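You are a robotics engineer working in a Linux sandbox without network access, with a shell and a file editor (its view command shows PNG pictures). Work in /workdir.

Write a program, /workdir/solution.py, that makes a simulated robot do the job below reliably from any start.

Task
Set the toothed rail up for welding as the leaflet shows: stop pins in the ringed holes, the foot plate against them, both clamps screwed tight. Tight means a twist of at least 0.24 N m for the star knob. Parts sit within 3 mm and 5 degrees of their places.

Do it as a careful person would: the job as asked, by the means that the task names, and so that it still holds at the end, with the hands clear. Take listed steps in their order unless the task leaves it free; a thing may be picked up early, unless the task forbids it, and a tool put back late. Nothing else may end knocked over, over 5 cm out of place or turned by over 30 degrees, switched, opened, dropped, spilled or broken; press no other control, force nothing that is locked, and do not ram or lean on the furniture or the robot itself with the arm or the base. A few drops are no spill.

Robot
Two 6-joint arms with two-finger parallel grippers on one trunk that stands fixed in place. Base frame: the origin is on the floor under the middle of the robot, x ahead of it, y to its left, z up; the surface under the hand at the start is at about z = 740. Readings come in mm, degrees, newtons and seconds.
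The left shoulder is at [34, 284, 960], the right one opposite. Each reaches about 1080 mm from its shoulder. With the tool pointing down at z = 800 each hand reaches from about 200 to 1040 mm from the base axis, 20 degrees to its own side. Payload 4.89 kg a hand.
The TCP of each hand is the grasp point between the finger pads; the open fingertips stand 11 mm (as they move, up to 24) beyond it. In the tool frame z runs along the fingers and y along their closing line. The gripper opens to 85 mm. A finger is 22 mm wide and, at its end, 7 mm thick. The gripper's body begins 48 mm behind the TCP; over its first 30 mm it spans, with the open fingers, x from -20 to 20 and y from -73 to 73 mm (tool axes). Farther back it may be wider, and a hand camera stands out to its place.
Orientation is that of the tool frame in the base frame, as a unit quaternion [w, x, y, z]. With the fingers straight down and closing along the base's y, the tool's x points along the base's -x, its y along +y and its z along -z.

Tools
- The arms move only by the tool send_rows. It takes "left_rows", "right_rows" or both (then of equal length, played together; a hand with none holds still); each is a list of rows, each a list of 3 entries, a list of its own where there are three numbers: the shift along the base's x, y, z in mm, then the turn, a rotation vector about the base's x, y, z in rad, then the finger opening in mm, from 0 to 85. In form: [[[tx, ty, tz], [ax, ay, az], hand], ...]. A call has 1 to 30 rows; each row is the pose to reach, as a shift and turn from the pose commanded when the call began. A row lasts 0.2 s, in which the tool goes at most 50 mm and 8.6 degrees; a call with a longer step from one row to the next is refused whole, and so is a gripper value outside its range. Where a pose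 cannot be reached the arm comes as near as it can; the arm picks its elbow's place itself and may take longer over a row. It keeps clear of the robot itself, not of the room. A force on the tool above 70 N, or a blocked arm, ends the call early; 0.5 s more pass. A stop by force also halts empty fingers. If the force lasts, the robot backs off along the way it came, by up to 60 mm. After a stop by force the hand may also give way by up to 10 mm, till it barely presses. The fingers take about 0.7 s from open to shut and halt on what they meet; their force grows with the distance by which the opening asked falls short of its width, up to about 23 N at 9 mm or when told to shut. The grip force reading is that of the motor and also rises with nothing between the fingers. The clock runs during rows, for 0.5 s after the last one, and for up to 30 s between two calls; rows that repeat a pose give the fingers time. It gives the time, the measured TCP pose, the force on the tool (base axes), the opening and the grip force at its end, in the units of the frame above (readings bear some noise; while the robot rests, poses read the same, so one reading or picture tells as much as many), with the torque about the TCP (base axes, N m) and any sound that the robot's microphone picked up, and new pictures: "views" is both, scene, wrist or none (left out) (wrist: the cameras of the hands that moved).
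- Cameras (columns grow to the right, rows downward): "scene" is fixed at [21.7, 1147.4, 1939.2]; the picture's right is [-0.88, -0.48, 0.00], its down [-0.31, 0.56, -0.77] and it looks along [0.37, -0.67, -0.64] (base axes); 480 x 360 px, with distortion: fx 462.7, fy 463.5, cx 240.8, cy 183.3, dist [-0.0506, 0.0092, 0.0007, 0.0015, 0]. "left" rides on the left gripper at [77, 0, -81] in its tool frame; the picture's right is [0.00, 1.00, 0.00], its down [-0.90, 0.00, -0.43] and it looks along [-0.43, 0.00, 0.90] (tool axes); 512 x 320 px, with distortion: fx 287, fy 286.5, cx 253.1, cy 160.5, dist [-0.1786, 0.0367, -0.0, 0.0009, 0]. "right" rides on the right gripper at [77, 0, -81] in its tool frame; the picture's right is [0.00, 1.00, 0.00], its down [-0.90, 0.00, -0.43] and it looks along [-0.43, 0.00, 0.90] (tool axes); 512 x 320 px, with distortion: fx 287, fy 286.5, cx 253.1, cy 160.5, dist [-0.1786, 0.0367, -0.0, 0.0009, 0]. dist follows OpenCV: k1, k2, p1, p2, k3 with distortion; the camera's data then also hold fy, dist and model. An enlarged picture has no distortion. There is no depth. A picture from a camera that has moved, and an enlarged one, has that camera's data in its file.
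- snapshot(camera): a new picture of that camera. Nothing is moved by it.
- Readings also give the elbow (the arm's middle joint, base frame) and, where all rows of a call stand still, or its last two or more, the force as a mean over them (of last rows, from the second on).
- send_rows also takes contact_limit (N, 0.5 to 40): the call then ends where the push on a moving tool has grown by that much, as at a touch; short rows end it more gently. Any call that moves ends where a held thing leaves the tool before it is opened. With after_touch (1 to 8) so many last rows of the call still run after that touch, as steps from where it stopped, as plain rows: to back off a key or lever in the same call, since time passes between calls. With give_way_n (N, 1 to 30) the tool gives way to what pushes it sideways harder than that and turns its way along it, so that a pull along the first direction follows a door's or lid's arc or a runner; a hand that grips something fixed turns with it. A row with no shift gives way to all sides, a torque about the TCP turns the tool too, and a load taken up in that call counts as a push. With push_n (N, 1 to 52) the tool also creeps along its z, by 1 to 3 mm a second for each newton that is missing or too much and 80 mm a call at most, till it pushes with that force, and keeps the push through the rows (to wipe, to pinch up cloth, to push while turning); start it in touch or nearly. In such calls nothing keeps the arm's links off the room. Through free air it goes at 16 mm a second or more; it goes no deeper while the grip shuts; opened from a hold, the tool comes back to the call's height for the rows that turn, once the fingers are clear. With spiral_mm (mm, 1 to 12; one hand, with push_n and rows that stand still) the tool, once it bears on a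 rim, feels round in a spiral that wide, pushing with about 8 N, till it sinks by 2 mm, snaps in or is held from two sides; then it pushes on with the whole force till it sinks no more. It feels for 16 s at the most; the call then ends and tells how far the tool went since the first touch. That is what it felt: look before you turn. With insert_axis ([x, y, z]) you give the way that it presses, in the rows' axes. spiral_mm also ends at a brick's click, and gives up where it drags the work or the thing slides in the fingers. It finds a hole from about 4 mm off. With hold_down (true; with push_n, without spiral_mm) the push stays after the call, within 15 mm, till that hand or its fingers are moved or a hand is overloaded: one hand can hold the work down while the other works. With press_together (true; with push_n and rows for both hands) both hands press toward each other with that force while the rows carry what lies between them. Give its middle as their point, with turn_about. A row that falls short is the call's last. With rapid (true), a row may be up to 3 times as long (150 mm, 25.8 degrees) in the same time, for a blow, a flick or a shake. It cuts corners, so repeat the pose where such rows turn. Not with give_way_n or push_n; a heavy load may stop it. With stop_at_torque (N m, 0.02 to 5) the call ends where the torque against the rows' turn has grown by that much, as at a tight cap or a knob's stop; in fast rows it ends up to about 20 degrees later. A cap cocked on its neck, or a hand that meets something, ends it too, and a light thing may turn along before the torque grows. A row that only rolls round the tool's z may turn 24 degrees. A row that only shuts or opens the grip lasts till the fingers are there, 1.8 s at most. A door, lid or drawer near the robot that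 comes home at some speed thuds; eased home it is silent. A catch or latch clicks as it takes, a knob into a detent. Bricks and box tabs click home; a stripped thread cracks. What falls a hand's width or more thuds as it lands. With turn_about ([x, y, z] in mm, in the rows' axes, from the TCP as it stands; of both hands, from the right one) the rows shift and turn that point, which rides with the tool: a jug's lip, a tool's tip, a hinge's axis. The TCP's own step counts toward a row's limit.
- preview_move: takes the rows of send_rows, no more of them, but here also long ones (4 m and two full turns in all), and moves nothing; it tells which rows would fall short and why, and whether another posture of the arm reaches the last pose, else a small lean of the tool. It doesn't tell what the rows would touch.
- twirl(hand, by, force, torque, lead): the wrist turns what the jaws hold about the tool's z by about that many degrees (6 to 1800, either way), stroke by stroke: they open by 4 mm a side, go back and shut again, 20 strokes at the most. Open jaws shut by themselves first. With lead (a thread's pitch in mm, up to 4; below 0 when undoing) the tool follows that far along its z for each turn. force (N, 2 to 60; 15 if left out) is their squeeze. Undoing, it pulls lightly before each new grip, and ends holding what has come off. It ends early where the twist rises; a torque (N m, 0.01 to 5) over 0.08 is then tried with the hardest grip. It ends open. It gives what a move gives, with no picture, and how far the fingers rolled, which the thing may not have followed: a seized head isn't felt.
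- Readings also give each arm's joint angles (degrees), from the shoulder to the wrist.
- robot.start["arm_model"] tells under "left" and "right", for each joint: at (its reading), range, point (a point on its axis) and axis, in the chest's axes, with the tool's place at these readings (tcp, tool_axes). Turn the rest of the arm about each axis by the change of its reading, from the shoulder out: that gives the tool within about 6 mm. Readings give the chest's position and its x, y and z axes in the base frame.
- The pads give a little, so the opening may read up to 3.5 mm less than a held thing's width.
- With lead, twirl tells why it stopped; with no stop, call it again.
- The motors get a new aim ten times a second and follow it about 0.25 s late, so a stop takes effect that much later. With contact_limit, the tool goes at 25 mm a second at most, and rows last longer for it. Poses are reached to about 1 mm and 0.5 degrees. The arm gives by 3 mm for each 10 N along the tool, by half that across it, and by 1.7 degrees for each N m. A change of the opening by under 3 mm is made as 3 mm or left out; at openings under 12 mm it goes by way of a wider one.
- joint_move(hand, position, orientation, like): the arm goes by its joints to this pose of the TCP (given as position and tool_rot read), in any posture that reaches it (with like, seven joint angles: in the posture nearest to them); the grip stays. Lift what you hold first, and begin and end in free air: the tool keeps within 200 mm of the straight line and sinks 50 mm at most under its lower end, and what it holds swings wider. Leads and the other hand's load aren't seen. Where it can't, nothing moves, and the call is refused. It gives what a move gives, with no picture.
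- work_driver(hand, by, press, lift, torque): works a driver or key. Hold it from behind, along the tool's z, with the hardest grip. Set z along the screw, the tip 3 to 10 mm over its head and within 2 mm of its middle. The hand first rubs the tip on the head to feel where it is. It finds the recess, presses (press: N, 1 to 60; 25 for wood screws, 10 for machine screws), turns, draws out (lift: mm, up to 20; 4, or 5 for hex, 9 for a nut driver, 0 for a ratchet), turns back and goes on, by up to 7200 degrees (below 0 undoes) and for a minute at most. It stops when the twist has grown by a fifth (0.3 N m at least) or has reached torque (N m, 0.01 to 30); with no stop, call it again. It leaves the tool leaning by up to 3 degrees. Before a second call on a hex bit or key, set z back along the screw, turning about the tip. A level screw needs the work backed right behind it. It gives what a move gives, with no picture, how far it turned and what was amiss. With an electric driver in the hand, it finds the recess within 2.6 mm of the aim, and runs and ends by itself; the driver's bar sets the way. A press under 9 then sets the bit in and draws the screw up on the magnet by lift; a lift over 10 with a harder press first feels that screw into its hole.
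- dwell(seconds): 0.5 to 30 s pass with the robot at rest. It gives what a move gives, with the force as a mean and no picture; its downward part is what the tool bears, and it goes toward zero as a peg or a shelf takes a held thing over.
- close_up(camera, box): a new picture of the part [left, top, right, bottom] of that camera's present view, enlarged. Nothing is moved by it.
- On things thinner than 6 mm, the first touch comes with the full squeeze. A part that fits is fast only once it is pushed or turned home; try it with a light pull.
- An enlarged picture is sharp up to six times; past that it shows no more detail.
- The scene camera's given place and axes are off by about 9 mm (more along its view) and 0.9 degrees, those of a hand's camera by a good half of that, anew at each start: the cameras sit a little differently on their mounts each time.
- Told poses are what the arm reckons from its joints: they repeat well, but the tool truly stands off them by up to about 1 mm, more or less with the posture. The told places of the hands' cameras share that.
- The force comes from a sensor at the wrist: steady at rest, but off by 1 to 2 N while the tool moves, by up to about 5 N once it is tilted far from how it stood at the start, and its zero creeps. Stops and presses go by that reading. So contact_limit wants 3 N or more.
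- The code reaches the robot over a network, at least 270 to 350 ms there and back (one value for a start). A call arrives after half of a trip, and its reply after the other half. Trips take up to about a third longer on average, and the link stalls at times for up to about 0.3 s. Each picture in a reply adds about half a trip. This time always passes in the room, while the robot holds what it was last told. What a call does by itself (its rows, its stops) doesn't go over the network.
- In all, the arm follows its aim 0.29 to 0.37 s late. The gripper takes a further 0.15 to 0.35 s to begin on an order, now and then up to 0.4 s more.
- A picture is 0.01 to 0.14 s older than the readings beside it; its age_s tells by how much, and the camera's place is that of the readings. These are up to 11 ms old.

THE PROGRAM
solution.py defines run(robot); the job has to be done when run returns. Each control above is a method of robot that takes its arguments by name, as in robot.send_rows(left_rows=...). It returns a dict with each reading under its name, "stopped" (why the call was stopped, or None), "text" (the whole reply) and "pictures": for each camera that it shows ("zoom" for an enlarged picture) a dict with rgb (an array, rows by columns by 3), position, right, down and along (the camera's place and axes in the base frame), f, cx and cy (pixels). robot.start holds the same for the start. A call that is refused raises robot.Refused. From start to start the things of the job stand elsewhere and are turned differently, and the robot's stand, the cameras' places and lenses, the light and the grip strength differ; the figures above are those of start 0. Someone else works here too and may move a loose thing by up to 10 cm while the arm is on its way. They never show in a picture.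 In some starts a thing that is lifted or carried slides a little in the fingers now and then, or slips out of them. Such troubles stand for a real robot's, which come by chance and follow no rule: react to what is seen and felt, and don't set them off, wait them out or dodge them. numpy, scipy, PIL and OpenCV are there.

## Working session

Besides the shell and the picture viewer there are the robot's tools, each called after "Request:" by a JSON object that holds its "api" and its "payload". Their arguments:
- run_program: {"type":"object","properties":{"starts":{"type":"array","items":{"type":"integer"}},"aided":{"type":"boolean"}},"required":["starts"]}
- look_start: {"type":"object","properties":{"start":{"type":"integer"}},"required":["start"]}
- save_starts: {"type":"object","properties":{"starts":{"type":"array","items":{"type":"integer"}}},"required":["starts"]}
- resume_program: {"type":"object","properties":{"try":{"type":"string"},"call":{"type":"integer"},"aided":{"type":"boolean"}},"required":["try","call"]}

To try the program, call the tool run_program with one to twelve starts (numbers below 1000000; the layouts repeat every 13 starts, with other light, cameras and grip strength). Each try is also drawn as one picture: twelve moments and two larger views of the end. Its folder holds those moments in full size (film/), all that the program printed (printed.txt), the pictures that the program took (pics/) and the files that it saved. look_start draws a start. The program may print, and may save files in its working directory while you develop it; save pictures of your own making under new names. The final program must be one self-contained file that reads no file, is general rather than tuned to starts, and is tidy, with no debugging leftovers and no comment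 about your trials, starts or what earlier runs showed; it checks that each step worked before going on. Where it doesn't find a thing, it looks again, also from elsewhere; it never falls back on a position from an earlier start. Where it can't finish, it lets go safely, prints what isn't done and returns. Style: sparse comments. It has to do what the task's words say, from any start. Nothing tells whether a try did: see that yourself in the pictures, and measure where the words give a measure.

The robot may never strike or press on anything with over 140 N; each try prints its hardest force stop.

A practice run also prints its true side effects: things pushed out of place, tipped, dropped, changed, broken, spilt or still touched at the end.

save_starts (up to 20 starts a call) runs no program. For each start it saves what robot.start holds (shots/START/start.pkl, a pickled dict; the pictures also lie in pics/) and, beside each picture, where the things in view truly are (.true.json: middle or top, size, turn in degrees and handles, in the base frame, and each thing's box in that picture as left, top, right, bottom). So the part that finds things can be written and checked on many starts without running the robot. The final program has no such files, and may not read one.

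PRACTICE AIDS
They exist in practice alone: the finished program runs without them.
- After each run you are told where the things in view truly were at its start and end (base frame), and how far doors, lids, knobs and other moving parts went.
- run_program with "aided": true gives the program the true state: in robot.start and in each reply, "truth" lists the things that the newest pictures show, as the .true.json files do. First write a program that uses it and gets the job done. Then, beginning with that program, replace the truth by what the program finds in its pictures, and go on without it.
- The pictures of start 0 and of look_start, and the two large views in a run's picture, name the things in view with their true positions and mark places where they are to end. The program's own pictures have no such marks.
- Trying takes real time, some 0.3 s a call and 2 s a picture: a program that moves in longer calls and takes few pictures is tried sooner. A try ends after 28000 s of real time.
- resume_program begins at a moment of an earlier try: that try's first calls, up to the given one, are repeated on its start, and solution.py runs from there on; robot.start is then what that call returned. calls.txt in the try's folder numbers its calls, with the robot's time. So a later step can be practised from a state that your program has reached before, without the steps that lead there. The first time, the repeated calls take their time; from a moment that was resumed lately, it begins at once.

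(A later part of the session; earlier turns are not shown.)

```bash
cd /workdir/dev; cat arm.py calib.py fitting.py
```

```text
from parts import *  # dev


class GiveUp(Exception):
    """A step that cannot be finished."""


class Arm:
    """One arm. Poses are in the world frame, which calibration ties to the fixture."""

    def __init__(self, robot, name):
        self.robot, self.name = robot, name
        self.side = 1 if name == 'left' else -1
        start = robot.start
        model = start['arm_model'][name]
        chest = pose(start['chest position'], np.transpose(start['chest axes']))
        self.used = [k for k, axis in enumerate(model['axis']) if any(axis)]
        self.axes = unit(np.array(model['axis'])[self.used] @ chest[:3, :3].T)
        self.pivots = put(chest, np.array(model['point'])[self.used])
        self.zero, self.range = np.array(model['at'])[self.used], np.array(model['range'])[self.used]
        self.tcp = chest @ pose(model['tcp'], Rotation.from_matrix(np.transpose(model['tool_axes'])).as_matrix())
        self.fix, self.base, self.bias, self.table = np.eye(4), np.eye(4), np.zeros(3), None
        self.read(start)
        self.opening = self.width
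        self.wide = Shot(start['pictures'][name], self.fix, self.base, self.width)
        self.T = self.wide.tool
        self.bias = self.T[:3, 3] - self.felt[:3, 3]
        self.sightings, self.moved = 0, False

    def read(self, reply):
        w, x, y, z = reply[self.name + '_tool_rot']
        self.felt = self.base @ pose(reply[self.name + '_position'] + self.bias, Rotation.from_quat([x, y, z, w]).as_matrix())
        self.width = float(reply[self.name + '_gripper_width'])
        self.force = np.array(reply[self.name + '_contact_force'], float)
        self.torque = np.array(reply[self.name + '_wrist_torque'], float)
        self.angles = np.array(reply[self.name + '_joint angles'])[self.used]

    def joints(self, T, margin=5.0):
        """Joint angles that give a pose, or None where it is out of reach."""
        q = self.zero.copy()
        roll = heading((self.tcp[:3, :3].T @ T[:3, :3] @ self.swing(T[:3, :3].T @ self.tcp[:3, 2], Z).T)[:, 0])
        q[5] += roll * np.sign(self.axes[5] @ self.tcp[:3, 2])
        for _ in range(30):
            M, axes, pivots = np.eye(4), [], []
            turns = Rotation.from_rotvec(self.axes * np.radians(q - self.zero)[:, None]).as_matrix()
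            for axis, pivot, R in zip(self.axes, self.pivots, turns):
                axes.append(M[:3, :3] @ axis)
                pivots.append(put(M, pivot))
                M = M @ pose(pivot - R @ pivot, R)
            M = M @ self.tcp
            error = np.r_[T[:3, 3] - M[:3, 3], 300 * Rotation.from_matrix(T[:3, :3] @ M[:3, :3].T).as_rotvec()]
            if norm(error) < 0.5:
                q[5] = wrap(q[5])
                room = np.minimum(q - self.range[:, 0], self.range[:, 1] - q)
                return q if room.min() >= margin and room[2] >= 2.5 * margin else None
            J = np.vstack([np.cross(axes, M[:3, 3] - pivots).T, 300 * np.transpose(axes)])
            step = np.degrees(np.linalg.solve(J.T @ J + 30 * np.eye(6), J.T @ error))
            q += step * min(1, 25 / np.abs(step).max())
            q[2] = max(q[2], 3)
        return None

    @staticmethod
    def swing(a, b, share=1.0):
        """The least rotation that takes direction a to b, or a share of it."""
        axis = np.cross(a, b)
        return turn(unit(axis), share * np.degrees(np.arctan2(norm(axis), a @ b)))

    def path(self, A, B):
        """The straight way from A to B as a function of the share done, and its angle."""
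        roll = heading((A[:3, :3].T @ self.swing(B[:3, 2], A[:3, 2]) @ B[:3, :3])[:, 0])
        if abs(roll) > 20:
            ends = [self.joints(T, -5) for T in (A, B)]
            if all(q is not None for q in ends):
                wrist = (ends[1][5] - ends[0][5]) * np.sign(self.axes[5] @ self.tcp[:3, 2])
                roll = wrist + wrap(roll - wrist)
        lean = np.degrees(np.arccos(np.clip(A[:3, 2] @ B[:3, 2], -1, 1)))
        return (lambda s: pose(A[:3, 3] + s * (B[:3, 3] - A[:3, 3]),
                               self.swing(A[:3, 2], B[:3, 2], s) @ A[:3, :3] @ turn(Z, s * roll))), np.hypot(lean, roll)

    def shares(self, A, B, pace, ease=True):
        """Steps along the straight way from A to B, at most `pace` mm and 8 degrees apart."""
        steps = max(norm(B[:3, 3] - A[:3, 3]) / pace, self.path(A, B)[1] / 8.0)
        n = int(np.ceil(steps + ease * min(steps, 2) + 1e-6))
        speed = np.minimum(np.minimum(np.arange(n), np.arange(n)[::-1]) + 1, 3 if ease else 1)
        return np.cumsum(speed) / speed.sum()

    def rows(self, poses, openings):
        back = self.base[:3, :3].T
        return {self.name + '_rows': [
            [(back @ (T[:3, 3] - self.T[:3, 3])).tolist(),
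             (back @ Rotation.from_matrix(T[:3, :3] @ self.T[:3, :3].T).as_rotvec()).tolist(), float(np.clip(opening, 0, 85))]
            for T, opening in zip(poses, np.broadcast_to(openings, len(poses)))]}

    def reaches(self, stops):
        """Whether the robot's own preview lets the arm pass through these poses."""
        poses = [way(s) for A, B in zip([self.T, *stops], stops) for way, angle in [self.path(A, B)]
                 for s in np.linspace(0, 1, int(angle / 70) + 2)[1:]]
        try:
            text = self.robot.preview_move(**self.rows(poses[:30], self.opening))['text']
        except self.robot.Refused as e:
            log('preview refused', e)  # dev
            return True
        if 'fall short' in text: log('preview', text, level=2)  # dev
        return 'would fall short' not in text

    def send(self, poses, openings, **options):
        """Plays poses as rows; True if the call ran to its end."""
        reply = self.robot.send_rows(**self.rows(poses, openings), **options)
        log('send', self.name, len(poses), options, poses[-1][:3, 3] - self.T[:3, 3], 'F', reply[self.name + '_contact_force'], reply[self.name + '_wrist_torque'], 'w', reply[self.name + '_gripper_width'], reply['stopped'] or '', extra(reply), level=2)  # dev
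        self.read(reply)
        self.opening, self.stop, self.moved = float(np.ravel(openings)[-1]), reply['stopped'], True
        short = 'out of reach' in reply['text']
        if short: log('SHORT', [l for l in reply['text'].split('\n') if 'out of reach' in l])  # dev
        if short or 'push_n' in options or 'give_way_n' in options:
            self.T, self.sightings = self.felt, 0
        elif self.stop:
            line = [self.T, *poses]
            shares = np.linspace(0, 1, 21)
            stops = [A @ twist(s * untwist(inv(A) @ B)) for A, B in zip(line, line[1:]) for s in shares]
            near = min(stops, key=lambda T: norm(untwist(inv(T) @ self.felt)))
            self.T = near if norm(near[:3, 3] - self.felt[:3, 3]) < 3 else self.felt
            self.sightings = min(self.sightings, 3 if self.T is near else 0)
        else:
            self.T = poses[-1]
        return not (self.stop or short)

    def play(self, poses, opening=None, **options):
        opening = self.opening if opening is None else opening
        return all(self.send(poses[k:k + 30], opening, **options) for k in range(0, len(poses), 30))

    def move(self, T, opening=None, pace=40.0, **options):
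        """Goes straight to a pose; False if it was stopped."""
        way = self.path(self.T, T)[0]
        return self.play([way(s) for s in self.shares(self.T, T, pace, 'contact_limit' not in options)], opening, **options)

    def shift(self, by, **options):
        return self.move(pose(by) @ self.T, **options)

    def grip(self, opening):
        self.send([self.T, self.T], opening)

    def look(self, at=None, radius=None, free=True):
        """A picture, enlarged about a point if one is given. In free air it also tells where the tool is."""
        if at is None:
            pic = self.robot.snapshot(camera=self.name)['pictures'][self.name]
        else:
            Q = put(inv(self.T @ MOUNT @ self.fix), at)
            size = self.wide.size
            half = np.clip(self.wide.f[0] * radius / norm(Q), size[1] / 10, size[1] / 2) * size / size[1]
            middle = np.clip(self.wide.pixel(Q), half, size - half)
            pic = self.robot.close_up(camera=self.name, box=np.r_[middle - half, middle + half].round().tolist())['pictures']['zoom']
        shot = Shot(pic, self.fix, self.base, self.width, self.table)
        shot.id = record(self, pic)  # dev
        if free and self.moved:
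            # The arm settles up to half a millimetre off its command, so the command is known as a running mean.
            error = untwist(inv(self.T) @ shot.tool)
            self.sightings = 1 if np.abs(error).max() > 1.5 else min(self.sightings + 1, 8)
            self.T, self.moved = self.T @ twist(error / self.sightings), False
        return shot

    def aim(self, at, distance, yaw=0.0, pitch=0.0, above=5.0):
        """The tool pose from which the camera sees a point, `above` degrees over the picture's middle."""
        R = turn(Z, yaw) @ turn(Y, -pitch) @ DOWN
        sight = R @ MOUNT[:3, :3] @ turn(X, above) @ Z
        return pose(at - distance * sight - R @ MOUNT[:3, 3], R)
from arm import *  # dev


def ring_centres(shot, z):
    """Where a shot shows yellow rings round something dark, taken to lie at height z."""
    r, g, b = np.moveaxis(shot.rgb + 4, 2, 0)
    yellow = np.minimum(r, 1.25 * g) - 1.25 * b
    centres = []
    for share in (0.5, 0.35, 0.22):
        mask = (yellow > share * np.percentile(yellow, 99.9)).astype(np.uint8)
        lines, family = cv2.findContours(mask, cv2.RETR_CCOMP, cv2.CHAIN_APPROX_NONE)
        for line, kin in zip(lines, [] if family is None else family[0]):
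            if kin[3] >= 0 and len(line) > 12:
                inner, outer = (shot.at_height(c[:, 0], z) for c in (line, lines[kin[3]]))
                centre = inner.mean(0)
                a, b = norm(inner - centre, axis=1), norm(outer - centre, axis=1)
                if 9 < a.mean() < 15 and 13 < np.median(b) < 20 and a.std() < 1.6 and all(norm(centre - c) > 20 for c in centres):
                    centres.append(centre)
    return centres


def fixture_from_rings(centres):
    for trio in itertools.permutations(centres, 3):
        F = pose(R=turn(Z, heading(trio[2] - trio[0]) - heading(RINGS[2] - RINGS[0])))
        F[:3, 3] = np.mean(trio - put(F, RINGS), 0)
        if norm(put(F, RINGS) - trio, axis=1).max() < 8:
            return F
    return None


def calibrate(shots, F, height_known=False):
    """The camera's mounting error and the fixture's pose, from several views of the fixture."""
    sigma = np.array([6, 6, 6, 1, 1, 1, 20, 20, 0.15 if height_known else 10, 0.15, 0.15, 5, 0.5], float)
    pairs = []
    for shot in shots:
        for centre in ring_centres(shot, F[2, 3]):
            gaps = norm(put(F, RINGS) - centre, axis=1)
            if gaps.min() < 30:
                pairs.append((shot, RINGS[gaps.argmin()], shot.project(centre)))
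    if len(pairs) < 2 * len(shots):
        return None

    def seen(x, shot, P):
        return shot.pixel(put(inv(shot.told @ twist(x[:6])) @ F @ twist(x[6:12]), P))

    x = np.zeros(13)
    for scale in (30, 10, 3, 1):
        x = solve(lambda x: np.concatenate([seen(x, s, P) - uv for s, P, uv in pairs]), 1.0, sigma, scale, x)
    for reach in (2.0, 1.5, 1.5):
        T, edges = F @ twist(x[6:12]), []
        for shot in shots:
            shot.correct(twist(x[:6]), np.eye(4))
            P, t = FIXTURE.visible(T, shot, [(STUD, T @ pose(s)) for s in STUDS])
            outward = np.cross(t, Z)
            keep = (P[:, 2] > 0) | (((put(inv(T), shot.eye) - P) * outward).sum(1) < 0) & (P[:, 2] == 0)
            uv, n = normals(shot, put(T, P[keep]), t[keep] @ T[:3, :3].T)
            offset, weight = match(shot, uv, n, reach)
            radius = norm(P[keep, None] - RINGS, axis=2).min(1)
            glow = np.where(radius < 16, np.sign(radius - 14), 0)
            edges.append((shot, P[keep], uv + n * offset[:, None], n, weight, glow))

        def residual(x):
            return np.concatenate([((seen(x, s, P) - uv) * n).sum(1) + x[12] * glow
                                   for s, P, uv, n, _, glow in edges])

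        weights = np.concatenate([e[4] for e in edges])
        x = solve(residual, 0.1 * weights, sigma, 0.7, x)
    error = np.median(np.abs(residual(x))[weights > 0.5])
    log('calibration', x, error, len(pairs), level=2)  # dev
    return (twist(x[:6]), F @ twist(x[6:12])) if error < 0.35 else None
from calib import *  # dev


def fit(part, T, shots, sigma, others=(), frame=None):
    """Fits a part's edges to shots. sigma is how far it may be off, along and about the axes of `frame`.

    Returns the pose and the share of its edges that were found."""
    frame = pose(put(T, part.middle)) if frame is None else frame
    sigma, local = np.asarray(sigma, float), inv(frame) @ T
    dice = np.random.default_rng(0).uniform(-1, 1, (2500, 6))

    def placed(x):
        return frame @ twist(x) @ local

    def edges(x):
        for shot in shots:
            P, t = part.visible(placed(x), shot, others)
            if len(P):
                yield (shot, P, *normals(shot, put(placed(x), P), t @ placed(x)[:3, :3].T))

    x = np.zeros(6)
    for share in (2.2, 0.6):
        tries = x + share * sigma * dice
        merit, count = np.zeros(len(tries)), 0
        for shot, P, uv, n in edges(x):
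            J = np.stack([((shot.project(put(placed(x + 0.01 * e), P)) - uv) * n).sum(1) / 0.01 for e in np.eye(6)])
            offsets = (tries - x) @ J
            reach = int(min(np.abs(offsets).max(), 60)) + 1
            s, g = profiles(shot, uv, n, reach)
            g = gaussian_filter1d(g / (g + 8), max(reach / 8, 0.5), axis=1)
            merit += g[np.arange(len(P)), np.clip(np.round((offsets - s[0]) * 2).astype(int), 0, len(s) - 1)].sum(1)
            count += len(P)
        if count < 12:
            return T, 0.0
        x = tries[np.argmax(merit / count - 0.003 * ((tries / np.maximum(sigma, 1e-6)) ** 2).sum(1))]
    for reach in (3.0, 2.0, 1.5):
        found = [(shot, P, uv + n * offset[:, None], n, weight)
                 for shot, P, uv, n in edges(x) for offset, weight in [match(shot, uv, n, reach)]]
        if not found:
            return T, 0.0

        def residual(x):
            return np.concatenate([((shot.project(put(placed(x), P)) - uv) * n).sum(1) for shot, P, uv, n, _ in found])

        weights = np.concatenate([f[4] for f in found])
        x = solve(residual, 0.1 * weights, sigma, reach / 2.2, x)
    return placed(x), float(np.mean(weights * np.exp(-0.5 * (residual(x) / 0.9) ** 2)))
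```

```bash
cd /workdir/dev; cat sight.py plan.py
```

```text
from fitting import *  # dev


def rise(x, at, width):
    return np.clip((x - at) / width + 0.5, 0, 1)


def table_colour(shots, F):
    """The table's colour as one camera sees it round the fixture, in logarithms."""
    P = put(F, np.c_[circle(230, n=200), np.full(200, -FIXTURE_HEIGHT)])
    L = np.log(np.vstack([s.sample(uv[s.inside(uv)], cv2.blur(s.rgb, (5, 5))) for s in shots for uv in [s.project(P)]]) + 4)
    chroma = L - L[:, 1:2]
    alike = norm(chroma[:, None] - chroma, axis=2) < 0.03
    green = chroma.sum(1) < np.percentile(chroma.sum(1), 60)
    return np.median(L[alike[np.argmax(alike.sum(1) * green)]], 0)


def colours(shot):
    """How much each pixel looks like each material, judged against the table."""
    if shot.colours is None:
        L = np.log(cv2.GaussianBlur(shot.rgb, (0, 0), 1) + 4)
        D = L - shot.table
        bare = (np.abs(D - D[..., 1:2]).max(2) < 0.05) & (D[..., 1] > -0.5)
        if bare.mean() > 0.03:
            D = L - np.median(L[bare], 0)
        a, b, light = D[..., 0] - D[..., 1], D[..., 2] - D[..., 1], D[..., 1]
        red, brass = rise(a + b, 0.55, 0.2), rise(-a - b, 0.14, 0.14) * rise(a, 0.08, 0.06)
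        wood = rise(a, 0.19, 0.08) * rise(-b, 0.06, 0.08) * (1 - red) * (1 - brass)
        plain = (1 - red) * (1 - brass) * (1 - wood)
        grey = rise(a + b, 0.11, 0.08) * plain
        shot.colours = dict(red=red, brass=brass, wood=wood, grey=grey, steel=grey * rise(light, -1.05, 0.25),
                            dark=np.maximum(grey * rise(-light, 0.65, 0.25), plain * rise(-light, 1.35, 0.3)))
    return shot.colours


def silhouette(part, T, shot, corner=(0, 0), size=None):
    mask = np.zeros(tuple(shot.size if size is None else size)[::-1], np.uint8)
    for solid in part.solids:
        a, b = (shot.project(put(T @ solid.frame, np.c_[solid.outline, np.full(len(solid.outline), z)])) - corner
                for z in solid.z)
        for share in np.linspace(0, 1, int(min(np.abs(a - b).max(), 200) / 2) + 2):
            cv2.fillPoly(mask, [np.round(8 * (a + share * (b - a))).astype(np.int32)], 1, shift=3)
    return mask


def colour_map(shot, colour, known):
    """A colour's map without the fingers and the known things."""
    hidden = np.max([silhouette(part, T, shot) for part, T in [*shot.screens, *known]], 0)
    return (colours(shot)[colour] * (1 - cv2.dilate(hidden, np.ones((3, 3), np.uint8)))).astype(np.float32)


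def overlap(part, T, shot, image, slack=0.0):
    """How well a part's silhouette matches a colour map, after the best level shift of up to `slack` mm."""
    centre = put(T, part.middle)
    scale = shot.f[0] / norm(centre - shot.eye)
    band, reach = int(3 * scale) + 2, int(slack * scale)
    uv = shot.project(put(T, part.hull))
    corner = np.floor(uv.min(0)).astype(int) - band - 1
    size = np.ceil(uv.max(0)).astype(int) + band + 2 - corner
    if size.max() > 1500:
        return 0.0, T
    mask = silhouette(part, T, shot, corner, size)
    rim = cv2.dilate(mask, cv2.getStructuringElement(cv2.MORPH_ELLIPSE, (2 * band + 1,) * 2)) - mask
    kernel = (mask / max(mask.sum(), 1) - rim / max(rim.sum(), 1)).astype(np.float32)
    window = cv2.warpAffine(image, np.c_[np.eye(2), reach - corner], tuple(map(int, size + 2 * reach)))
    _, score, _, at = cv2.minMaxLoc(cv2.matchTemplate(window, kernel, cv2.TM_CCORR))
    return score, pose(shot.at_height(shot.project(centre) + at - reach, centre[2])[0] - centre) @ T


def resting(part, rest, yaw, at):
    """A part's pose in one of its ways to rest, with its middle over a point of the surface."""
    R = turn(Z, yaw) @ rest.R
    return pose([*(at - R @ part.middle)[:2], at[2] + rest.raised - (part.hull @ R[2]).min()], R)


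def guesses(part, shot, image, at, keep):
    """The likeliest poses of a part near a point of the surface."""
    found = []
    for rest in part.rests:
        tried = [overlap(part, resting(part, rest, yaw, at), shot, image, 0.5 * part.radius + 5)
                 for yaw in np.arange(0, rest.period, min(15, 800 / part.radius))]
        for _ in range(2):
            if tried:
                best = max(tried, key=lambda t: t[0])[1]
                tried = [t for t in tried if (t[1][:3, :3] * best[:3, :3]).sum() < 2.4]
                found.append(overlap(part, best, shot, image, 6))
    return sorted(found, key=lambda t: -t[0])[:keep]


def spot(part, shot, known, F):
    """Where a shot seems to show a part: (score, pose) for each patch of its colour."""
    image, table = colour_map(shot, part.colour, known), F[2, 3] - FIXTURE_HEIGHT
    radius = part.radius * shot.f[0] / (shot.eye[2] - table)
    smooth = cv2.GaussianBlur(image, (0, 0), 0.25 * radius)
    peaks = (smooth == cv2.dilate(smooth, np.ones((int(0.3 * radius) * 2 + 1,) * 2, np.uint8))) & (smooth > 0.15)
    found = []
    for v, u in sorted(np.argwhere(peaks), key=lambda p: -smooth[tuple(p)])[:12]:
        at = shot.at_height([u, v], F[2, 3] + 10)[0] - 10 * Z
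        if np.any(np.abs(put(inv(F), at)[:2]) > (150, 100)):
            at = shot.at_height([u, v], table + 12)[0] - 12 * Z
        if 250 < at[0] < 1200 and abs(at[1]) < 700:
            found += guesses(part, shot, image, at, 1)
    return found


def distinct(part, found, least):
    """The best of the sightings at each place."""
    kept = []
    for score, T in sorted(found, key=lambda t: -t[0]):
        if score > least and all(norm(put(T, part.middle) - put(U, part.middle)) > 0.7 * part.radius + 3 for U in kept):
            kept.append(T)
    return kept


def find_leaflet(shots, F):
    """The pose of the leaflet's stand, from its pale face against the table."""
    def grid(xs, ys, slope):
        return np.array([[x, y, slope * y] for x in xs for y in ys])

    face = grid(np.linspace(-205, 205, 21), (4, 12, 30), 265 / 193)
    table = np.vstack([grid(np.linspace(-205, 205, 21), (-6, -18), 0), grid((-225, -250, 225, 250), (-10, -5, 0, 5), 0)])
    P, weight = np.vstack([face, table]), np.r_[np.full(len(face), 1 / len(face)), np.full(len(table), -1 / len(table))]
    images = [cv2.blur(colour_map(s, 'grey', [(FIXTURE, F)]), (5, 5)) for s in shots]
    best, spread = np.array([F[0, 3] + 230, F[1, 3], -90]), np.array([130, 300, 30])
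    for _ in range(4):
        tries = best + spread * np.random.default_rng(0).uniform(-1, 1, (4000, 3))
        W = np.einsum('kij,nj->kni', Rotation.from_euler('z', tries[:, 2:], degrees=True).as_matrix(), P)
        W += np.c_[tries[:, :2], np.full(len(tries), F[2, 3] - FIXTURE_HEIGHT)][:, None]
        seen = np.max([s.sample(uv, image) * s.inside(uv) for s, image in zip(shots, images) for uv in [s.project(W)]], 0)
        best, spread, score = tries[np.argmax(seen @ weight)], spread / 3, (seen @ weight).max()
    log('leaflet', best, score, level=2)  # dev
    return pose([*best[:2], F[2, 3] - FIXTURE_HEIGHT], turn(Z, best[2])) if score > 0.4 else None
from sight import *  # dev


class Relief:
    """The heights of everything on the table, widened by three margins."""
    CORNER, SHAPE = np.array([150, -850]), (1250, 1700)

    def __init__(self, things, table):
        heights = np.full(self.SHAPE, table, np.float32)
        for part, T in things:
            P = put(T, part.skin)
            np.maximum.at(heights, self.cells(P), P[:, 2].astype(np.float32))
        self.table = table
        self.maps = [cv2.dilate(heights, cv2.getStructuringElement(cv2.MORPH_ELLIPSE, (2 * r + 1,) * 2)) for r in (2, 5, 10)]

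    def cells(self, P):
        return tuple(np.clip(np.round(P[:, :2] - self.CORNER).astype(int), 0, np.array(self.SHAPE) - 1).T)

    def gaps(self, P):
        """How far points stand clear of it all, for each margin."""
        cells = self.cells(P)
        return np.array([(P[:, 2] - heights[cells]).min() for heights in self.maps])


Grip = collections.namedtuple('Grip', 'G width cost')
Plan = collections.namedtuple('Plan', 'cost grip goal open_to_take open_to_leave')


def grips(across, width, holds, leans=(0,), down=-Z):
    """Tool poses in a part's frame. A hold is (point, how far the fingertips pass it, cost)."""
    found = []
    for (point, depth, cost), lean, side in itertools.product(holds, leans, (1, -1)):
        z, y = turn(across, lean) @ down, side * across
        found.append(Grip(pose(point + z * (depth - tip(width)), np.stack([np.cross(y, z), y, z], 1)), width, cost))
    return found


def both_ways(*angles):
    return sorted({sign * a for a in angles for sign in (1, -1)})


def flat_grips(height):
    """Grips for a plate that lies flat: a corner of each pad takes its side edge."""
    return [g for lean in both_ways(32, 45, 58, 90) for side in [np.sign(lean)] for a in [np.radians(abs(lean))]
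            for g in grips(X, 48, [((0, side * (1.2 - 11 * np.cos(a)), height + 8 * np.sin(2 * a)), 0, 3)], (lean,))]


ALL_ROUND = both_ways(0, 10, 20, 32, 45, 58, 70, 80, 90, 105, 120, 135, 150, 165, 180)
GRIPS = {
    PIN: [g for a in range(0, 180, 15) for g in grips(
        turn(Z, a) @ Y, 24, [((0, 0, 13), 9, 0), ((0, 0, 16), 6.5, 0.3), ((0, 0, 13), 5, 0.5), ((0, 0, 8), 6, 0.6),
                             ((0, 0, 12), 2.5, 4)], ALL_ROUND)] +
         grips(Z, 38, [((0, 0, 5), 7, 2)], ALL_ROUND, X),
    FOOT: grips(Y, 50, [((x - 1, 0, 4), 2.5, abs(x) / 10) for x in (0, -12, 12)]),
    TOOTHED: grips(Y, 5, [((x, 0, 30), 13, abs(x + 5) / 10) for x in (-5, -15, 5)]),
    END: grips(X, 48, [((0, 0, 35), depth, (15 - depth) / 10) for depth in (15, 9, 5)]) + flat_grips(26),
    RIB: grips(X, 48, [((0, 0, 28), 8, 0), ((0, 0, 28), 3, 1)]) + flat_grips(24),
    CLAMP: grips(Y, 22, [((x, 0, 14), depth, abs(x + 3) / 10 + (7 - depth) / 5) for x in (-3, -10, -17, 4, 14)
                         for depth in (7, 4.5, 3)], both_ways(0, 9.5, 20, 30)) +
           grips(X, 58, [((1, 0, 14), 4.5, 3)], ALL_ROUND),
    KNOB: [g for a in (0, 60, 120) for g in grips(turn(Z, a) @ Y, 35, [((0, 0, 17), 7, 0), ((0, 0, 17), 3, 1)], ALL_ROUND)],
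}


class Planner:
    """Chooses grips for one arm among the things of one relief."""

    def __init__(self, arm, part, relief):
        self.arm, self.part, self.relief, self.judged = arm, part, relief, {}

    def room(self, P, width):
        """The cost of the hand's standing at P, and how wide it may open there."""
        key = (P.round(2) + 0.0).tobytes(), width
        if key not in self.judged:
            def cost(opening):
                tight = self.relief.gaps(put(P, hand_points(opening))) < 0.7
                return np.inf if tight[0] else tight @ np.array([0, 1.0, 0.4])

            free = cost(width) < np.inf and all(self.arm.joints(pose(h * Z) @ P) is not None for h in (0, 50))
            self.judged[key] = min((cost(width + play) + extra, width + play)
                                   for play, extra in ((12, 0), (8, 0.5), (5, 1.5))) if free else (np.inf, 0)
        return self.judged[key]

    def direct(self, T, goals, lean=66):
        """The best way to take the part from T to one of the goals, where the tool may lean so far; or None."""
        def posture(P, lean):
            tilt = np.degrees(np.arccos(np.clip(-P[..., 2, 2], -1, 1)))
            return np.where(tilt < lean, (tilt / 30) ** 2, np.inf) + 0.15 * (1 - P[..., 1, 1])

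        options = GRIPS[self.part]
        G = np.array([g.G for g in options])
        takes, leaves = T @ G, np.reshape(goals, (-1, 1, 4, 4)) @ G
        costs = posture(takes, 66) + posture(leaves, lean) + [g.cost for g in options]
        best = Plan(np.inf, None, None, 0, 0)
        for i, k in zip(*np.unravel_index(np.argsort(costs, axis=None), costs.shape)):
            if costs[i, k] >= best.cost - 0.05:
                break
            first, take = self.room(takes[k], options[k].width)
            if costs[i, k] + first < best.cost:
                second, leave = self.room(leaves[i, k], options[k].width)
                if costs[i, k] + first + second < best.cost:
                    best = Plan(costs[i, k] + first + second, options[k], goals[i], take, leave)
        return best if best.grip else None

    def free_spot(self):
        """A bare piece of table where the arm works easily."""
        bare = cv2.distanceTransform((self.relief.maps[0] <= self.relief.table).astype(np.uint8), cv2.DIST_L2, 3)
        spots = np.array([[x, y * self.arm.side, self.relief.table] for x in range(580, 800, 15) for y in range(100, 500, 15)])
        merit = np.minimum(bare[self.relief.cells(spots)], self.part.radius + 110)
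        return spots[np.argmax(merit - 0.05 * norm(spots[:, :2] - (660, 280 * self.arm.side), axis=1))]

    def by_stages(self, T, goals, lean):
        """A first step where no one grip serves: the part is laid on the table so that a later one does."""
        spot = self.free_spot()
        stages = [resting(self.part, rest, yaw, spot) for rest in self.part.rests if rest.stable
                  for yaw in np.arange(0, rest.period, 30)]
        for _ in range(2):
            onward = [(plan.cost, S) for S in stages for plan in [self.direct(S, goals, lean)] if plan]
            plans = [(cost + plan.cost, plan) for cost, S in onward for plan in [self.direct(T, [S])] if plan]
            if plans:
                return min(plans, key=lambda p: p[0])[1]
            goals, lean = [S for _, S in onward], 66
        return None
```

```bash
cd /workdir/dev; cat job.py work.py
```

```text
from plan import *  # dev


class Thing:
    def __init__(self, part, T, placed):
        self.part, self.T, self.placed = part, T, placed
        self.measured, self.standing = placed, False

    @property
    def centre(self):
        return put(self.T, self.part.middle)


class Bench:
    """What is known of the table, and how to look at it and move over it."""
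    CALIBRATION_VIEWS = ((0, 22, 270), (-60, -10, 230), (-120, -8, 270), (0, -12, 210), (120, -8, 240), (60, 0, 280))
    SURVEY_VIEWS = ((190, 150, 5), (130, 330, 0), (-50, 330, -12))

    def __init__(self, robot):
        self.left, self.right = Arm(robot, 'left'), Arm(robot, 'right')
        self.F, self.things, self.active, self.lost_at = None, [], None, None

    @property
    def table(self):
        return self.F[2, 3] - FIXTURE_HEIGHT

    def items(self, *but):
        return [(t.part, t.T) for t in self.things if t not in but]

    def relief(self, *but):
        return Relief(self.items(*but), self.table)

    def park(self, arm):
        home = pose([480, 450 * arm.side, 1060], DOWN)
        if self.things:
            self.travel(arm, home)
        else:
            arm.move(home)

    def use(self, arm):
        if self.active is not arm:
            self.park(self.left if arm is self.right else self.right)
        self.active = arm
        return arm

    def travel(self, arm, T, opening=None, held=None, G=None, relief=None):
        """Goes to a pose over everything in the way; False if it didn't get there."""
        relief = relief or self.relief(held)
        points = np.vstack([hand_points(round(w))[::3] for w in {arm.width, opening or arm.width}])
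        if held:
            points = np.vstack([points, put(inv(G), held.part.skin[::5])])
        way, angle = arm.path(arm.T, T)
        length = norm(T[:3, 3] - arm.T[:3, 3]) + 3 * angle
        shares = np.linspace(0, 1, int(length / 12) + 2)
        need = np.array([max(0, 20 - relief.gaps(put(way(s), points))[2]) for s in shares])
        lift = (need - 0.6 * length * np.abs(shares[:, None] - shares)).max(1)
        start = arm.T
        steps = arm.shares(start, T, 32)
        poses = [pose(np.interp(s, shares, lift) * Z) @ way(s) for s in steps]
        return ((lift[0] < 2 or arm.move(pose(lift[0] * Z) @ start)) and arm.play(poses, opening)
                and (lift[-1] < 0.1 or arm.move(T)))

    def calibrate(self, arm):
        """Finds the camera's mounting error and ties the arm's frame to the fixture."""
        self.use(arm)
        F = self.F
        for x, y in ((690, 0), (600, 0), (780, 0), (690, 150), (690, -150)):
            if F is None:
                arm.move(arm.aim(np.array([x, y, TABLE_Z + FIXTURE_HEIGHT]), 400, 0, -10))
                F = fixture_from_rings(ring_centres(arm.look(), TABLE_Z + FIXTURE_HEIGHT))
        if F is None:
            raise GiveUp('the fixture with its three ringed holes was not found')
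        shots = []
        for yaw, pitch, distance in self.CALIBRATION_VIEWS:
            arm.move(arm.aim(put(F, [-45, 0, 0]), distance, yaw, pitch))
            shots.append(arm.look())
        found = calibrate(shots, F)
        if found is None:
            raise GiveUp(f'the {arm.name} camera could not be calibrated on the fixture')
        F = found[1]
        arm.move(pose(put(F, [0, -50, tip(12) + 8]), DOWN), 12)
        if not arm.shift(-16 * Z, pace=2, contact_limit=4):
            F[2, 3] = arm.look(free=False).tool[2, 3] - tip(arm.width)
            found = calibrate(shots, F, True) or found
        arm.shift(100 * Z, opening=85)
        arm.fix, F = found
        if self.F is None:
            self.F = pose(F[:3, 3], turn(Z, heading(F[:, 0])))
        arm.base = self.F @ inv(F)
        arm.T = arm.base @ arm.T
        for shot in shots:
            shot.correct(arm.fix, arm.base)
        arm.table = table_colour(shots, self.F)

    def survey(self, arm):
        """Wide pictures of one side of the table."""
        self.use(arm)
        shots = []
        for x, y, pitch in self.SURVEY_VIEWS:
            T = arm.aim(np.array([self.F[0, 3] + x, self.F[1, 3] + y * arm.side, self.table]), 400, 0, pitch)
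            if self.things:
                self.travel(arm, T, 85)
            else:
                arm.move(T, 85)
            shots.append(arm.look())
        return shots

    def lookalikes(self, part, *but):
        """The known things whose colour could be taken for this part's."""
        greys = {'grey', 'steel', 'dark'}
        return [(p, T) for p, T in self.items(*but) if p is LEAFLET or p.colour == part.colour or {p.colour, part.colour} <= greys]

    def sightings(self, part, shots, least):
        known = self.lookalikes(part)
        return distinct(part, [f for shot in shots for f in spot(part, shot, known, self.F)], least)

    def add(self, part, T, placed=False):
        self.things.append(Thing(part, T, placed))
        return self.things[-1]

    def loose(self, part):
        return [t for t in self.things if t.part is part and not t.placed]

    def set_up(self):
        self.calibrate(self.left)
        shots = self.survey(self.left)
        self.calibrate(self.right)
        shots += self.survey(self.right)
        self.add(FIXTURE, self.F, True)
        for stud in STUDS:
            self.add(STUD, self.F @ pose(stud), True)
        leaflet = find_leaflet(shots, self.F)
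        if leaflet is not None:
            self.add(LEAFLET, leaflet, True)
        for part, count, least in ((HOLDER, 1, 0.5), (BLOCK, 1, 0.6), (BATTEN, 2, 0.3), (PIN, 3, 0.55), (CLAMP, 2, 0.55),
                                   (FOOT, 1, 0.55), (KNOB, 2, 0.55)):
            for T in self.sightings(part, shots, least)[:count]:
                self.add(part, T)
        for t in self.things[3:]: log('seen', t.part.name, t.centre, level=2)  # dev

    def view(self, arm, at, radius=None, slant=0.0, azimuths=(0,), distance=None):
        """A picture of a point, looking about `slant` degrees from the vertical toward one of the azimuths."""
        relief, distance = self.relief(), distance or 190 + 0.6 * radius
        wanted = np.array([turn(Z, a) @ turn(Y, -slant) @ -Z for a in azimuths])
        options = []
        for yaw, pitch, above, more in itertools.product(range(-150, 151, 30), range(-12, 40, 6), (12, 0), (0, 50)):
            T = arm.aim(at, distance + more, yaw, pitch, above)
            miss = np.degrees(np.arccos(np.clip(wanted @ unit(at - put(T, MOUNT[:3, 3])), -1, 1))).min()
            options.append((miss + abs(yaw) / 30 + abs(pitch) / 10 + more / 8, T))
        for _, T in sorted(options, key=lambda o: o[0]):
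            if relief.gaps(put(T, hand_points(85)))[2] > 25 and arm.joints(T) is not None and arm.reaches([T]):
                if self.travel(arm, T, 85, relief=relief):
                    return arm.look(at if radius else None, radius)
        raise GiveUp('there is no place to look from')

    def floor(self, at):
        on_fixture = np.all(np.abs(put(inv(self.F), at)[:2]) < (150, 100))
        return np.r_[at[:2], self.F[2, 3] if on_fixture else self.table]

    def neighbours(self, thing):
        return [(t.part, t.T) for t in self.things if t is not thing and norm(t.centre - thing.centre) < 150 + t.part.radius]

    def examine(self, arm, thing):
        """Measures a loose thing from two sides; False if it isn't where it was thought to be."""
        part, radius = thing.part, thing.part.radius + 40
        masks = self.lookalikes(part, thing, *[t for t in self.things if t.part is part and not t.measured])
        first = self.view(arm, thing.centre, radius)
        found = guesses(part, first, colour_map(first, part.colour, masks), self.floor(thing.centre), 6)
        if found[0][0] < 0.45:
            log('EXAMINE nothing', part.name, thing.centre, '%.2f' % found[0][0], first.id)  # dev
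            return False
        thing.T = found[0][1]
        lengthwise = heading(thing.T[:, 2 if part is PIN else 0])
        round_thing = part is KNOB or part is PIN and abs(thing.T[2, 2]) > 0.7
        shots = [first, self.view(arm, thing.centre, radius, 42, (0, 60, -60) if round_thing else (lengthwise + 90, lengthwise - 90))]
        images = [colour_map(s, part.colour, masks) for s in shots]
        fits = []
        for _, T in found:
            T, quality = fit(part, T, shots, [2.5, 2.5, 0.5, 0.5, 0.5, 5], self.neighbours(thing))
            fits.append((quality + np.mean([overlap(part, T, s, im)[0] for s, im in zip(shots, images)]), quality, T))
        score, quality, thing.T = max(fits, key=lambda f: f[0])
        log('examined', part.name, untwist(thing.T), np.array([f[:2] for f in fits]).ravel(), [s.id for s in shots], level=2)  # dev
        thing.measured = quality > 0.38 and score > 1.0
        if not thing.measured: log('EXAMINE poor', part.name, thing.centre, '%.2f %.2f' % (score, quality), first.id)  # dev
        return thing.measured

    def read_holder(self, arm):
        """Finds the plates that stand in the holder's grooves."""
        for holder in self.loose(HOLDER):
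            across = heading(holder.T[:, 1])
            shots = [self.view(arm, holder.centre, 130, slant, (across, across + 180), 300) for slant in (0, 42)]
            holder.T, quality = fit(HOLDER, holder.T, shots, [5, 5, 0.5, 0.3, 0.3, 3])
            log('holder', untwist(holder.T), 'q %.2f' % quality, [s.id for s in shots], level=2)  # dev
            self.things = [t for t in self.things if not t.standing]
            image = colour_map(shots[1], 'steel', [(FIXTURE, self.F)])
            for part, count in ((TOOTHED, 1), (END, 1), (RIB, 2)):
                count -= sum(t.part is part for t in self.things)
                found, span = [], 115 - part.hull[:, 0].max()
                plates = [t for t in self.things if t.standing]
                for x, y, yaw in itertools.product(np.arange(-span, span + 1, 16), (-32, 32), (0, 180)[:1 + (part is TOOTHED)]):
                    T = holder.T @ pose((x, y, 6 - part.hull[:, 2].min()), turn(Z, yaw))
                    if count and overlap(part, T, shots[1], image)[0] > 0.05:
                        T, quality = fit(part, T, shots, [5, 0.5, 0.7, 1, 0.5, 0.4], [(t.part, t.T) for t in [holder, *plates]], T)
                        if all(np.any(np.abs(put(inv(t.T), T[:3, 3])[:2]) > (t.part.hull[:, 0].max() + 10, 20)) for t in plates):
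                            found.append((quality, T))
                log('holder', part.name, np.sort([f[0] for f in found])[::-1][:8], level=2)  # dev
                for T in distinct(part, found, 0.5)[:count]:
                    self.add(part, T).standing = True
                    log('  ', untwist(inv(holder.T) @ T), level=2)  # dev

    def arm_for(self, part, at):
        across = at[1] - np.clip(self.F[1, 3], -40, 40)
        return self.left if across > (-150 if part.colour == 'steel' else 150) else self.right

    def search(self, part, near):
        """Looks for a loose part, first about a point and then all over the table."""
        places = [self.F[:3, 3] + (x, y, -FIXTURE_HEIGHT) for x in (-90, 130) for y in (-350, 0, 350)]
        for at in [self.floor(near), *sorted(places, key=lambda p: norm(p - near))]:
            shot = self.view(self.use(self.arm_for(part, at)), at, distance=370)
            found = self.sightings(part, [shot], 0.42)[:2]
            log('SEARCH', part.name, at, shot.id, [put(T, part.middle).round() for T in found])  # dev
            for T in found:
                thing = self.add(part, T)
                if self.examine(self.use(self.arm_for(part, thing.centre)), thing):
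                    return thing
                self.things.remove(thing)
        return None

    def find(self, part, goal):
        """A loose part of this kind, freshly measured by the arm that is then in use."""
        near = self.lost_at
        if part in PLATES and (near is not None or not self.loose(part)):
            self.read_holder(self.use(self.left))
        for thing in sorted(self.loose(part), key=lambda t: norm(t.centre - goal))[:1]:
            arm = self.use(self.arm_for(part, thing.centre))
            if thing.standing or self.examine(arm, thing):
                self.lost_at = None
                return thing
            self.things.remove(thing)
            near = thing.centre
        self.lost_at = None
        thing = self.search(part, goal if near is None else near)
        if thing is None:
            raise GiveUp(f'no loose {part.name} was found')
        return thing
from job import *  # dev


class Lost(Exception):
    """The thing is not, or no longer, in the fingers."""


class Job(Bench):
    """The leaflet's steps."""

    def take(self, arm, thing, plan):
        """Picks a thing up and gives the tool's pose in the thing's frame."""
        part, grip = thing.part, plan.grip
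        if not self.travel(arm, pose(35 * Z) @ thing.T @ grip.G, plan.open_to_take):
            raise Lost('the way there was blocked')
        shot = arm.look(thing.centre, part.radius + 12)
        T, quality = fit(part, thing.T, [shot], [1, 1, 0.1, 0.1, 0.1, 1], self.neighbours(thing))
        log('take', part.name, 'off', untwist(T @ inv(thing.T) @ pose(thing.centre)) - np.r_[thing.centre, 0, 0, 0], 'q %.2f' % quality, shot.id, level=2)  # dev
        if quality < 0.3:
            raise Lost('it has been moved')
        thing.T = T
        arm.move(pose(20 * Z) @ T @ grip.G, pace=15)
        arm.move(T @ grip.G, pace=4, contact_limit=5)
        if arm.T[2, 3] > (T @ grip.G)[2, 3] + 2.5:
            raise Lost('the fingers met something')
        arm.grip(0)
        shot = arm.look(thing.centre, part.radius + 8, free=False)
        log('gripped', arm.width, arm.force, shot.id, level=2)  # dev
        if not -4 < arm.width - grip.width < 2:
            raise Lost('the fingers missed it')
        thing.standing, G = False, inv(T) @ shot.tool
        arm.shift(30 * Z, pace=10)
        return self.in_hand(arm, thing, G, grip.width)

    def in_hand(self, arm, thing, G, width, free=True):
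        """Measures how a thing sits in the fingers."""
        part = thing.part
        thing.T = arm.T @ inv(G)
        if arm.width < width - 4:
            raise Lost('it slipped out')
        shot = arm.look(thing.centre, min(part.radius + 8, 60), free)
        pads = shot.tool @ pose((tip(width) - 8) * Z)
        fits = [fit(part, shot.tool @ inv(G), [shot], sigma, self.neighbours(thing), pads)
                for sigma in ([0.4, 0.4, 0.3, 0.2, 0.4, 0.3], [2, 0.4, 2, 0.2, 3, 0.3], [5, 0.4, 6, 0.2, 9, 0.3])]
        k = np.argmax(np.array([f[1] for f in fits]) - (0, 0.05, 0.1))
        thing.T, quality = fits[k]
        log('SLID' if k else 'in hand', part.name, untwist(inv(pads) @ thing.T @ G @ inv(shot.tool) @ pads), np.array([f[1] for f in fits]), arm.width, shot.id, level=1 if k or quality < 0.25 else 2)  # dev
        return inv(thing.T) @ shot.tool

    def seat(self, arm, thing, G, width, goal, depth):
        """Lowers a held thing to its goal, the last `depth` mm by feel."""
        for attempt in range(5):
            for _ in range(3):
                self.travel(arm, pose((depth + 8) * Z) @ goal @ G, held=thing, G=G)
                G = self.in_hand(arm, thing, G, width)
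                if np.abs(untwist(inv(goal) @ thing.T) - (0, 0, depth + 8, 0, 0, 0)).max() < 2.5:
                    break
            arm.move(pose((depth + 3) * Z) @ goal @ G, pace=5)
            arm.move(pose(-2 * Z) @ goal @ G, pace=2, contact_limit=4)
            G = self.in_hand(arm, thing, G, width, False)
            off = untwist(inv(goal) @ thing.T)
            log('seat', thing.part.name, off, level=2 if off[2] < 1.5 else 1)  # dev
            if (thing.T[2, 3] - goal[2, 3]) > 1.5 and attempt:
                arm.send([arm.T] * 3, 0, push_n=8, spiral_mm=3, insert_axis=[0, 0, -1])
                G = self.in_hand(arm, thing, G, width, False)
                log('spiral', untwist(inv(goal) @ thing.T))  # dev
            if (thing.T[2, 3] - goal[2, 3]) < 1.5:
                return G
            arm.move(pose((goal[2, 3] + depth + 5 - thing.T[2, 3]) * Z) @ arm.T, pace=5)
        raise GiveUp(f'the {thing.part.name} does not go in')

    def leave(self, arm, opening):
        arm.grip(opening)
        arm.shift(40 * Z, pace=12)

    def install(self, part, goals, depth, finish=None, lean=66):
        """Brings a loose part to one of the goals."""
        for attempt in range(8):
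            thing = self.find(part, goals[0][:3, 3])
            arm = self.active
            planner = Planner(arm, part, self.relief(thing))
            plan = planner.direct(thing.T, goals, lean)
            last = plan is not None
            plan = plan or planner.by_stages(thing.T, goals, lean)
            if plan is None:
                raise GiveUp(f'there is no way to take the {part.name} as it lies')
            log('plan', part.name, last, '%.1f' % plan.cost, untwist(plan.grip.G), plan[3:], level=2)  # dev
            try:
                G = self.take(arm, thing, plan)
                G = self.seat(arm, thing, G, plan.grip.width, plan.goal, depth if last else 3)
                if last and finish:
                    finish(arm, thing, G)
                self.leave(arm, plan.open_to_leave)
                if last:
                    thing.placed = True
                    return thing
            except Lost as trouble:
                log('LOST', part.name, trouble, thing.centre, arm.stop, arm.look().id)  # dev
                self.lost_at = thing.centre
                self.leave(arm, max(plan.open_to_take, arm.width))
                self.things.remove(thing)
                if part not in PLATES:
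                    thing = self.search(part, self.lost_at)
                    log('FOUND', thing and untwist(thing.T))  # dev
        raise GiveUp(f'the {part.name} could not be put in its place')

    def measure(self, thing, sigma):
        shots = [self.view(self.active, thing.centre, thing.part.radius + 10, slant) for slant in (0, 35)]
        thing.T, quality = fit(thing.part, thing.T, shots, sigma, self.neighbours(thing))
        log('measured', thing.part.name, untwist(inv(self.F) @ thing.T), 'q %.2f' % quality, [s.id for s in shots], level=2)  # dev

    def push_home(self, arm, thing, G):
        arm.shift(0.5 * Z)
        arm.shift(-4 * self.F[:3, 0], pace=1, contact_limit=5)
        arm.shift(4 * self.F[:3, 1], pace=1, contact_limit=5)
        thing.T = arm.felt @ inv(G)

    def work(self):
        self.set_up()
        F = self.F
        for ring in RINGS:
            self.install(PIN, [F @ pose(ring, turn(Z, a)) for a in range(0, 360, 15)], 14)
        self.read_holder(self.use(self.left))
        foot = self.install(FOOT, [F @ pose((-11.5, -13.5, 0))], 25, self.push_home)
        self.measure(foot, [2, 2, 0.2, 0.1, 0.1, 1])
        t = self.install(TOOTHED, [foot.T @ pose(8 * Z)], 7)
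        self.measure(t, [1, 1, 0.3, 0.5, 0.3, 1])
        self.install(END, [foot.T @ pose((89.5, 0, 8), turn(Z, a)) for a in (90, -90)], 44)
        for x in (-47, 23):
            self.install(RIB, [t.T @ pose((x, 0, 0), turn(Z, a)) for a in (90, -90)], 54)
        for stud in STUDS:
            self.install(CLAMP, [F @ pose(stud, turn(Z, 90))], 22)
        for stud in STUDS:
            self.install(KNOB, [F @ pose(stud + 28.3 * Z, turn(Z, a)) for a in range(0, 360, 15)], 2, lean=4)


def run(robot):
    job = Job(robot)
    try:
        job.work()
    except GiveUp as e:
        print('Not done:', e)
```

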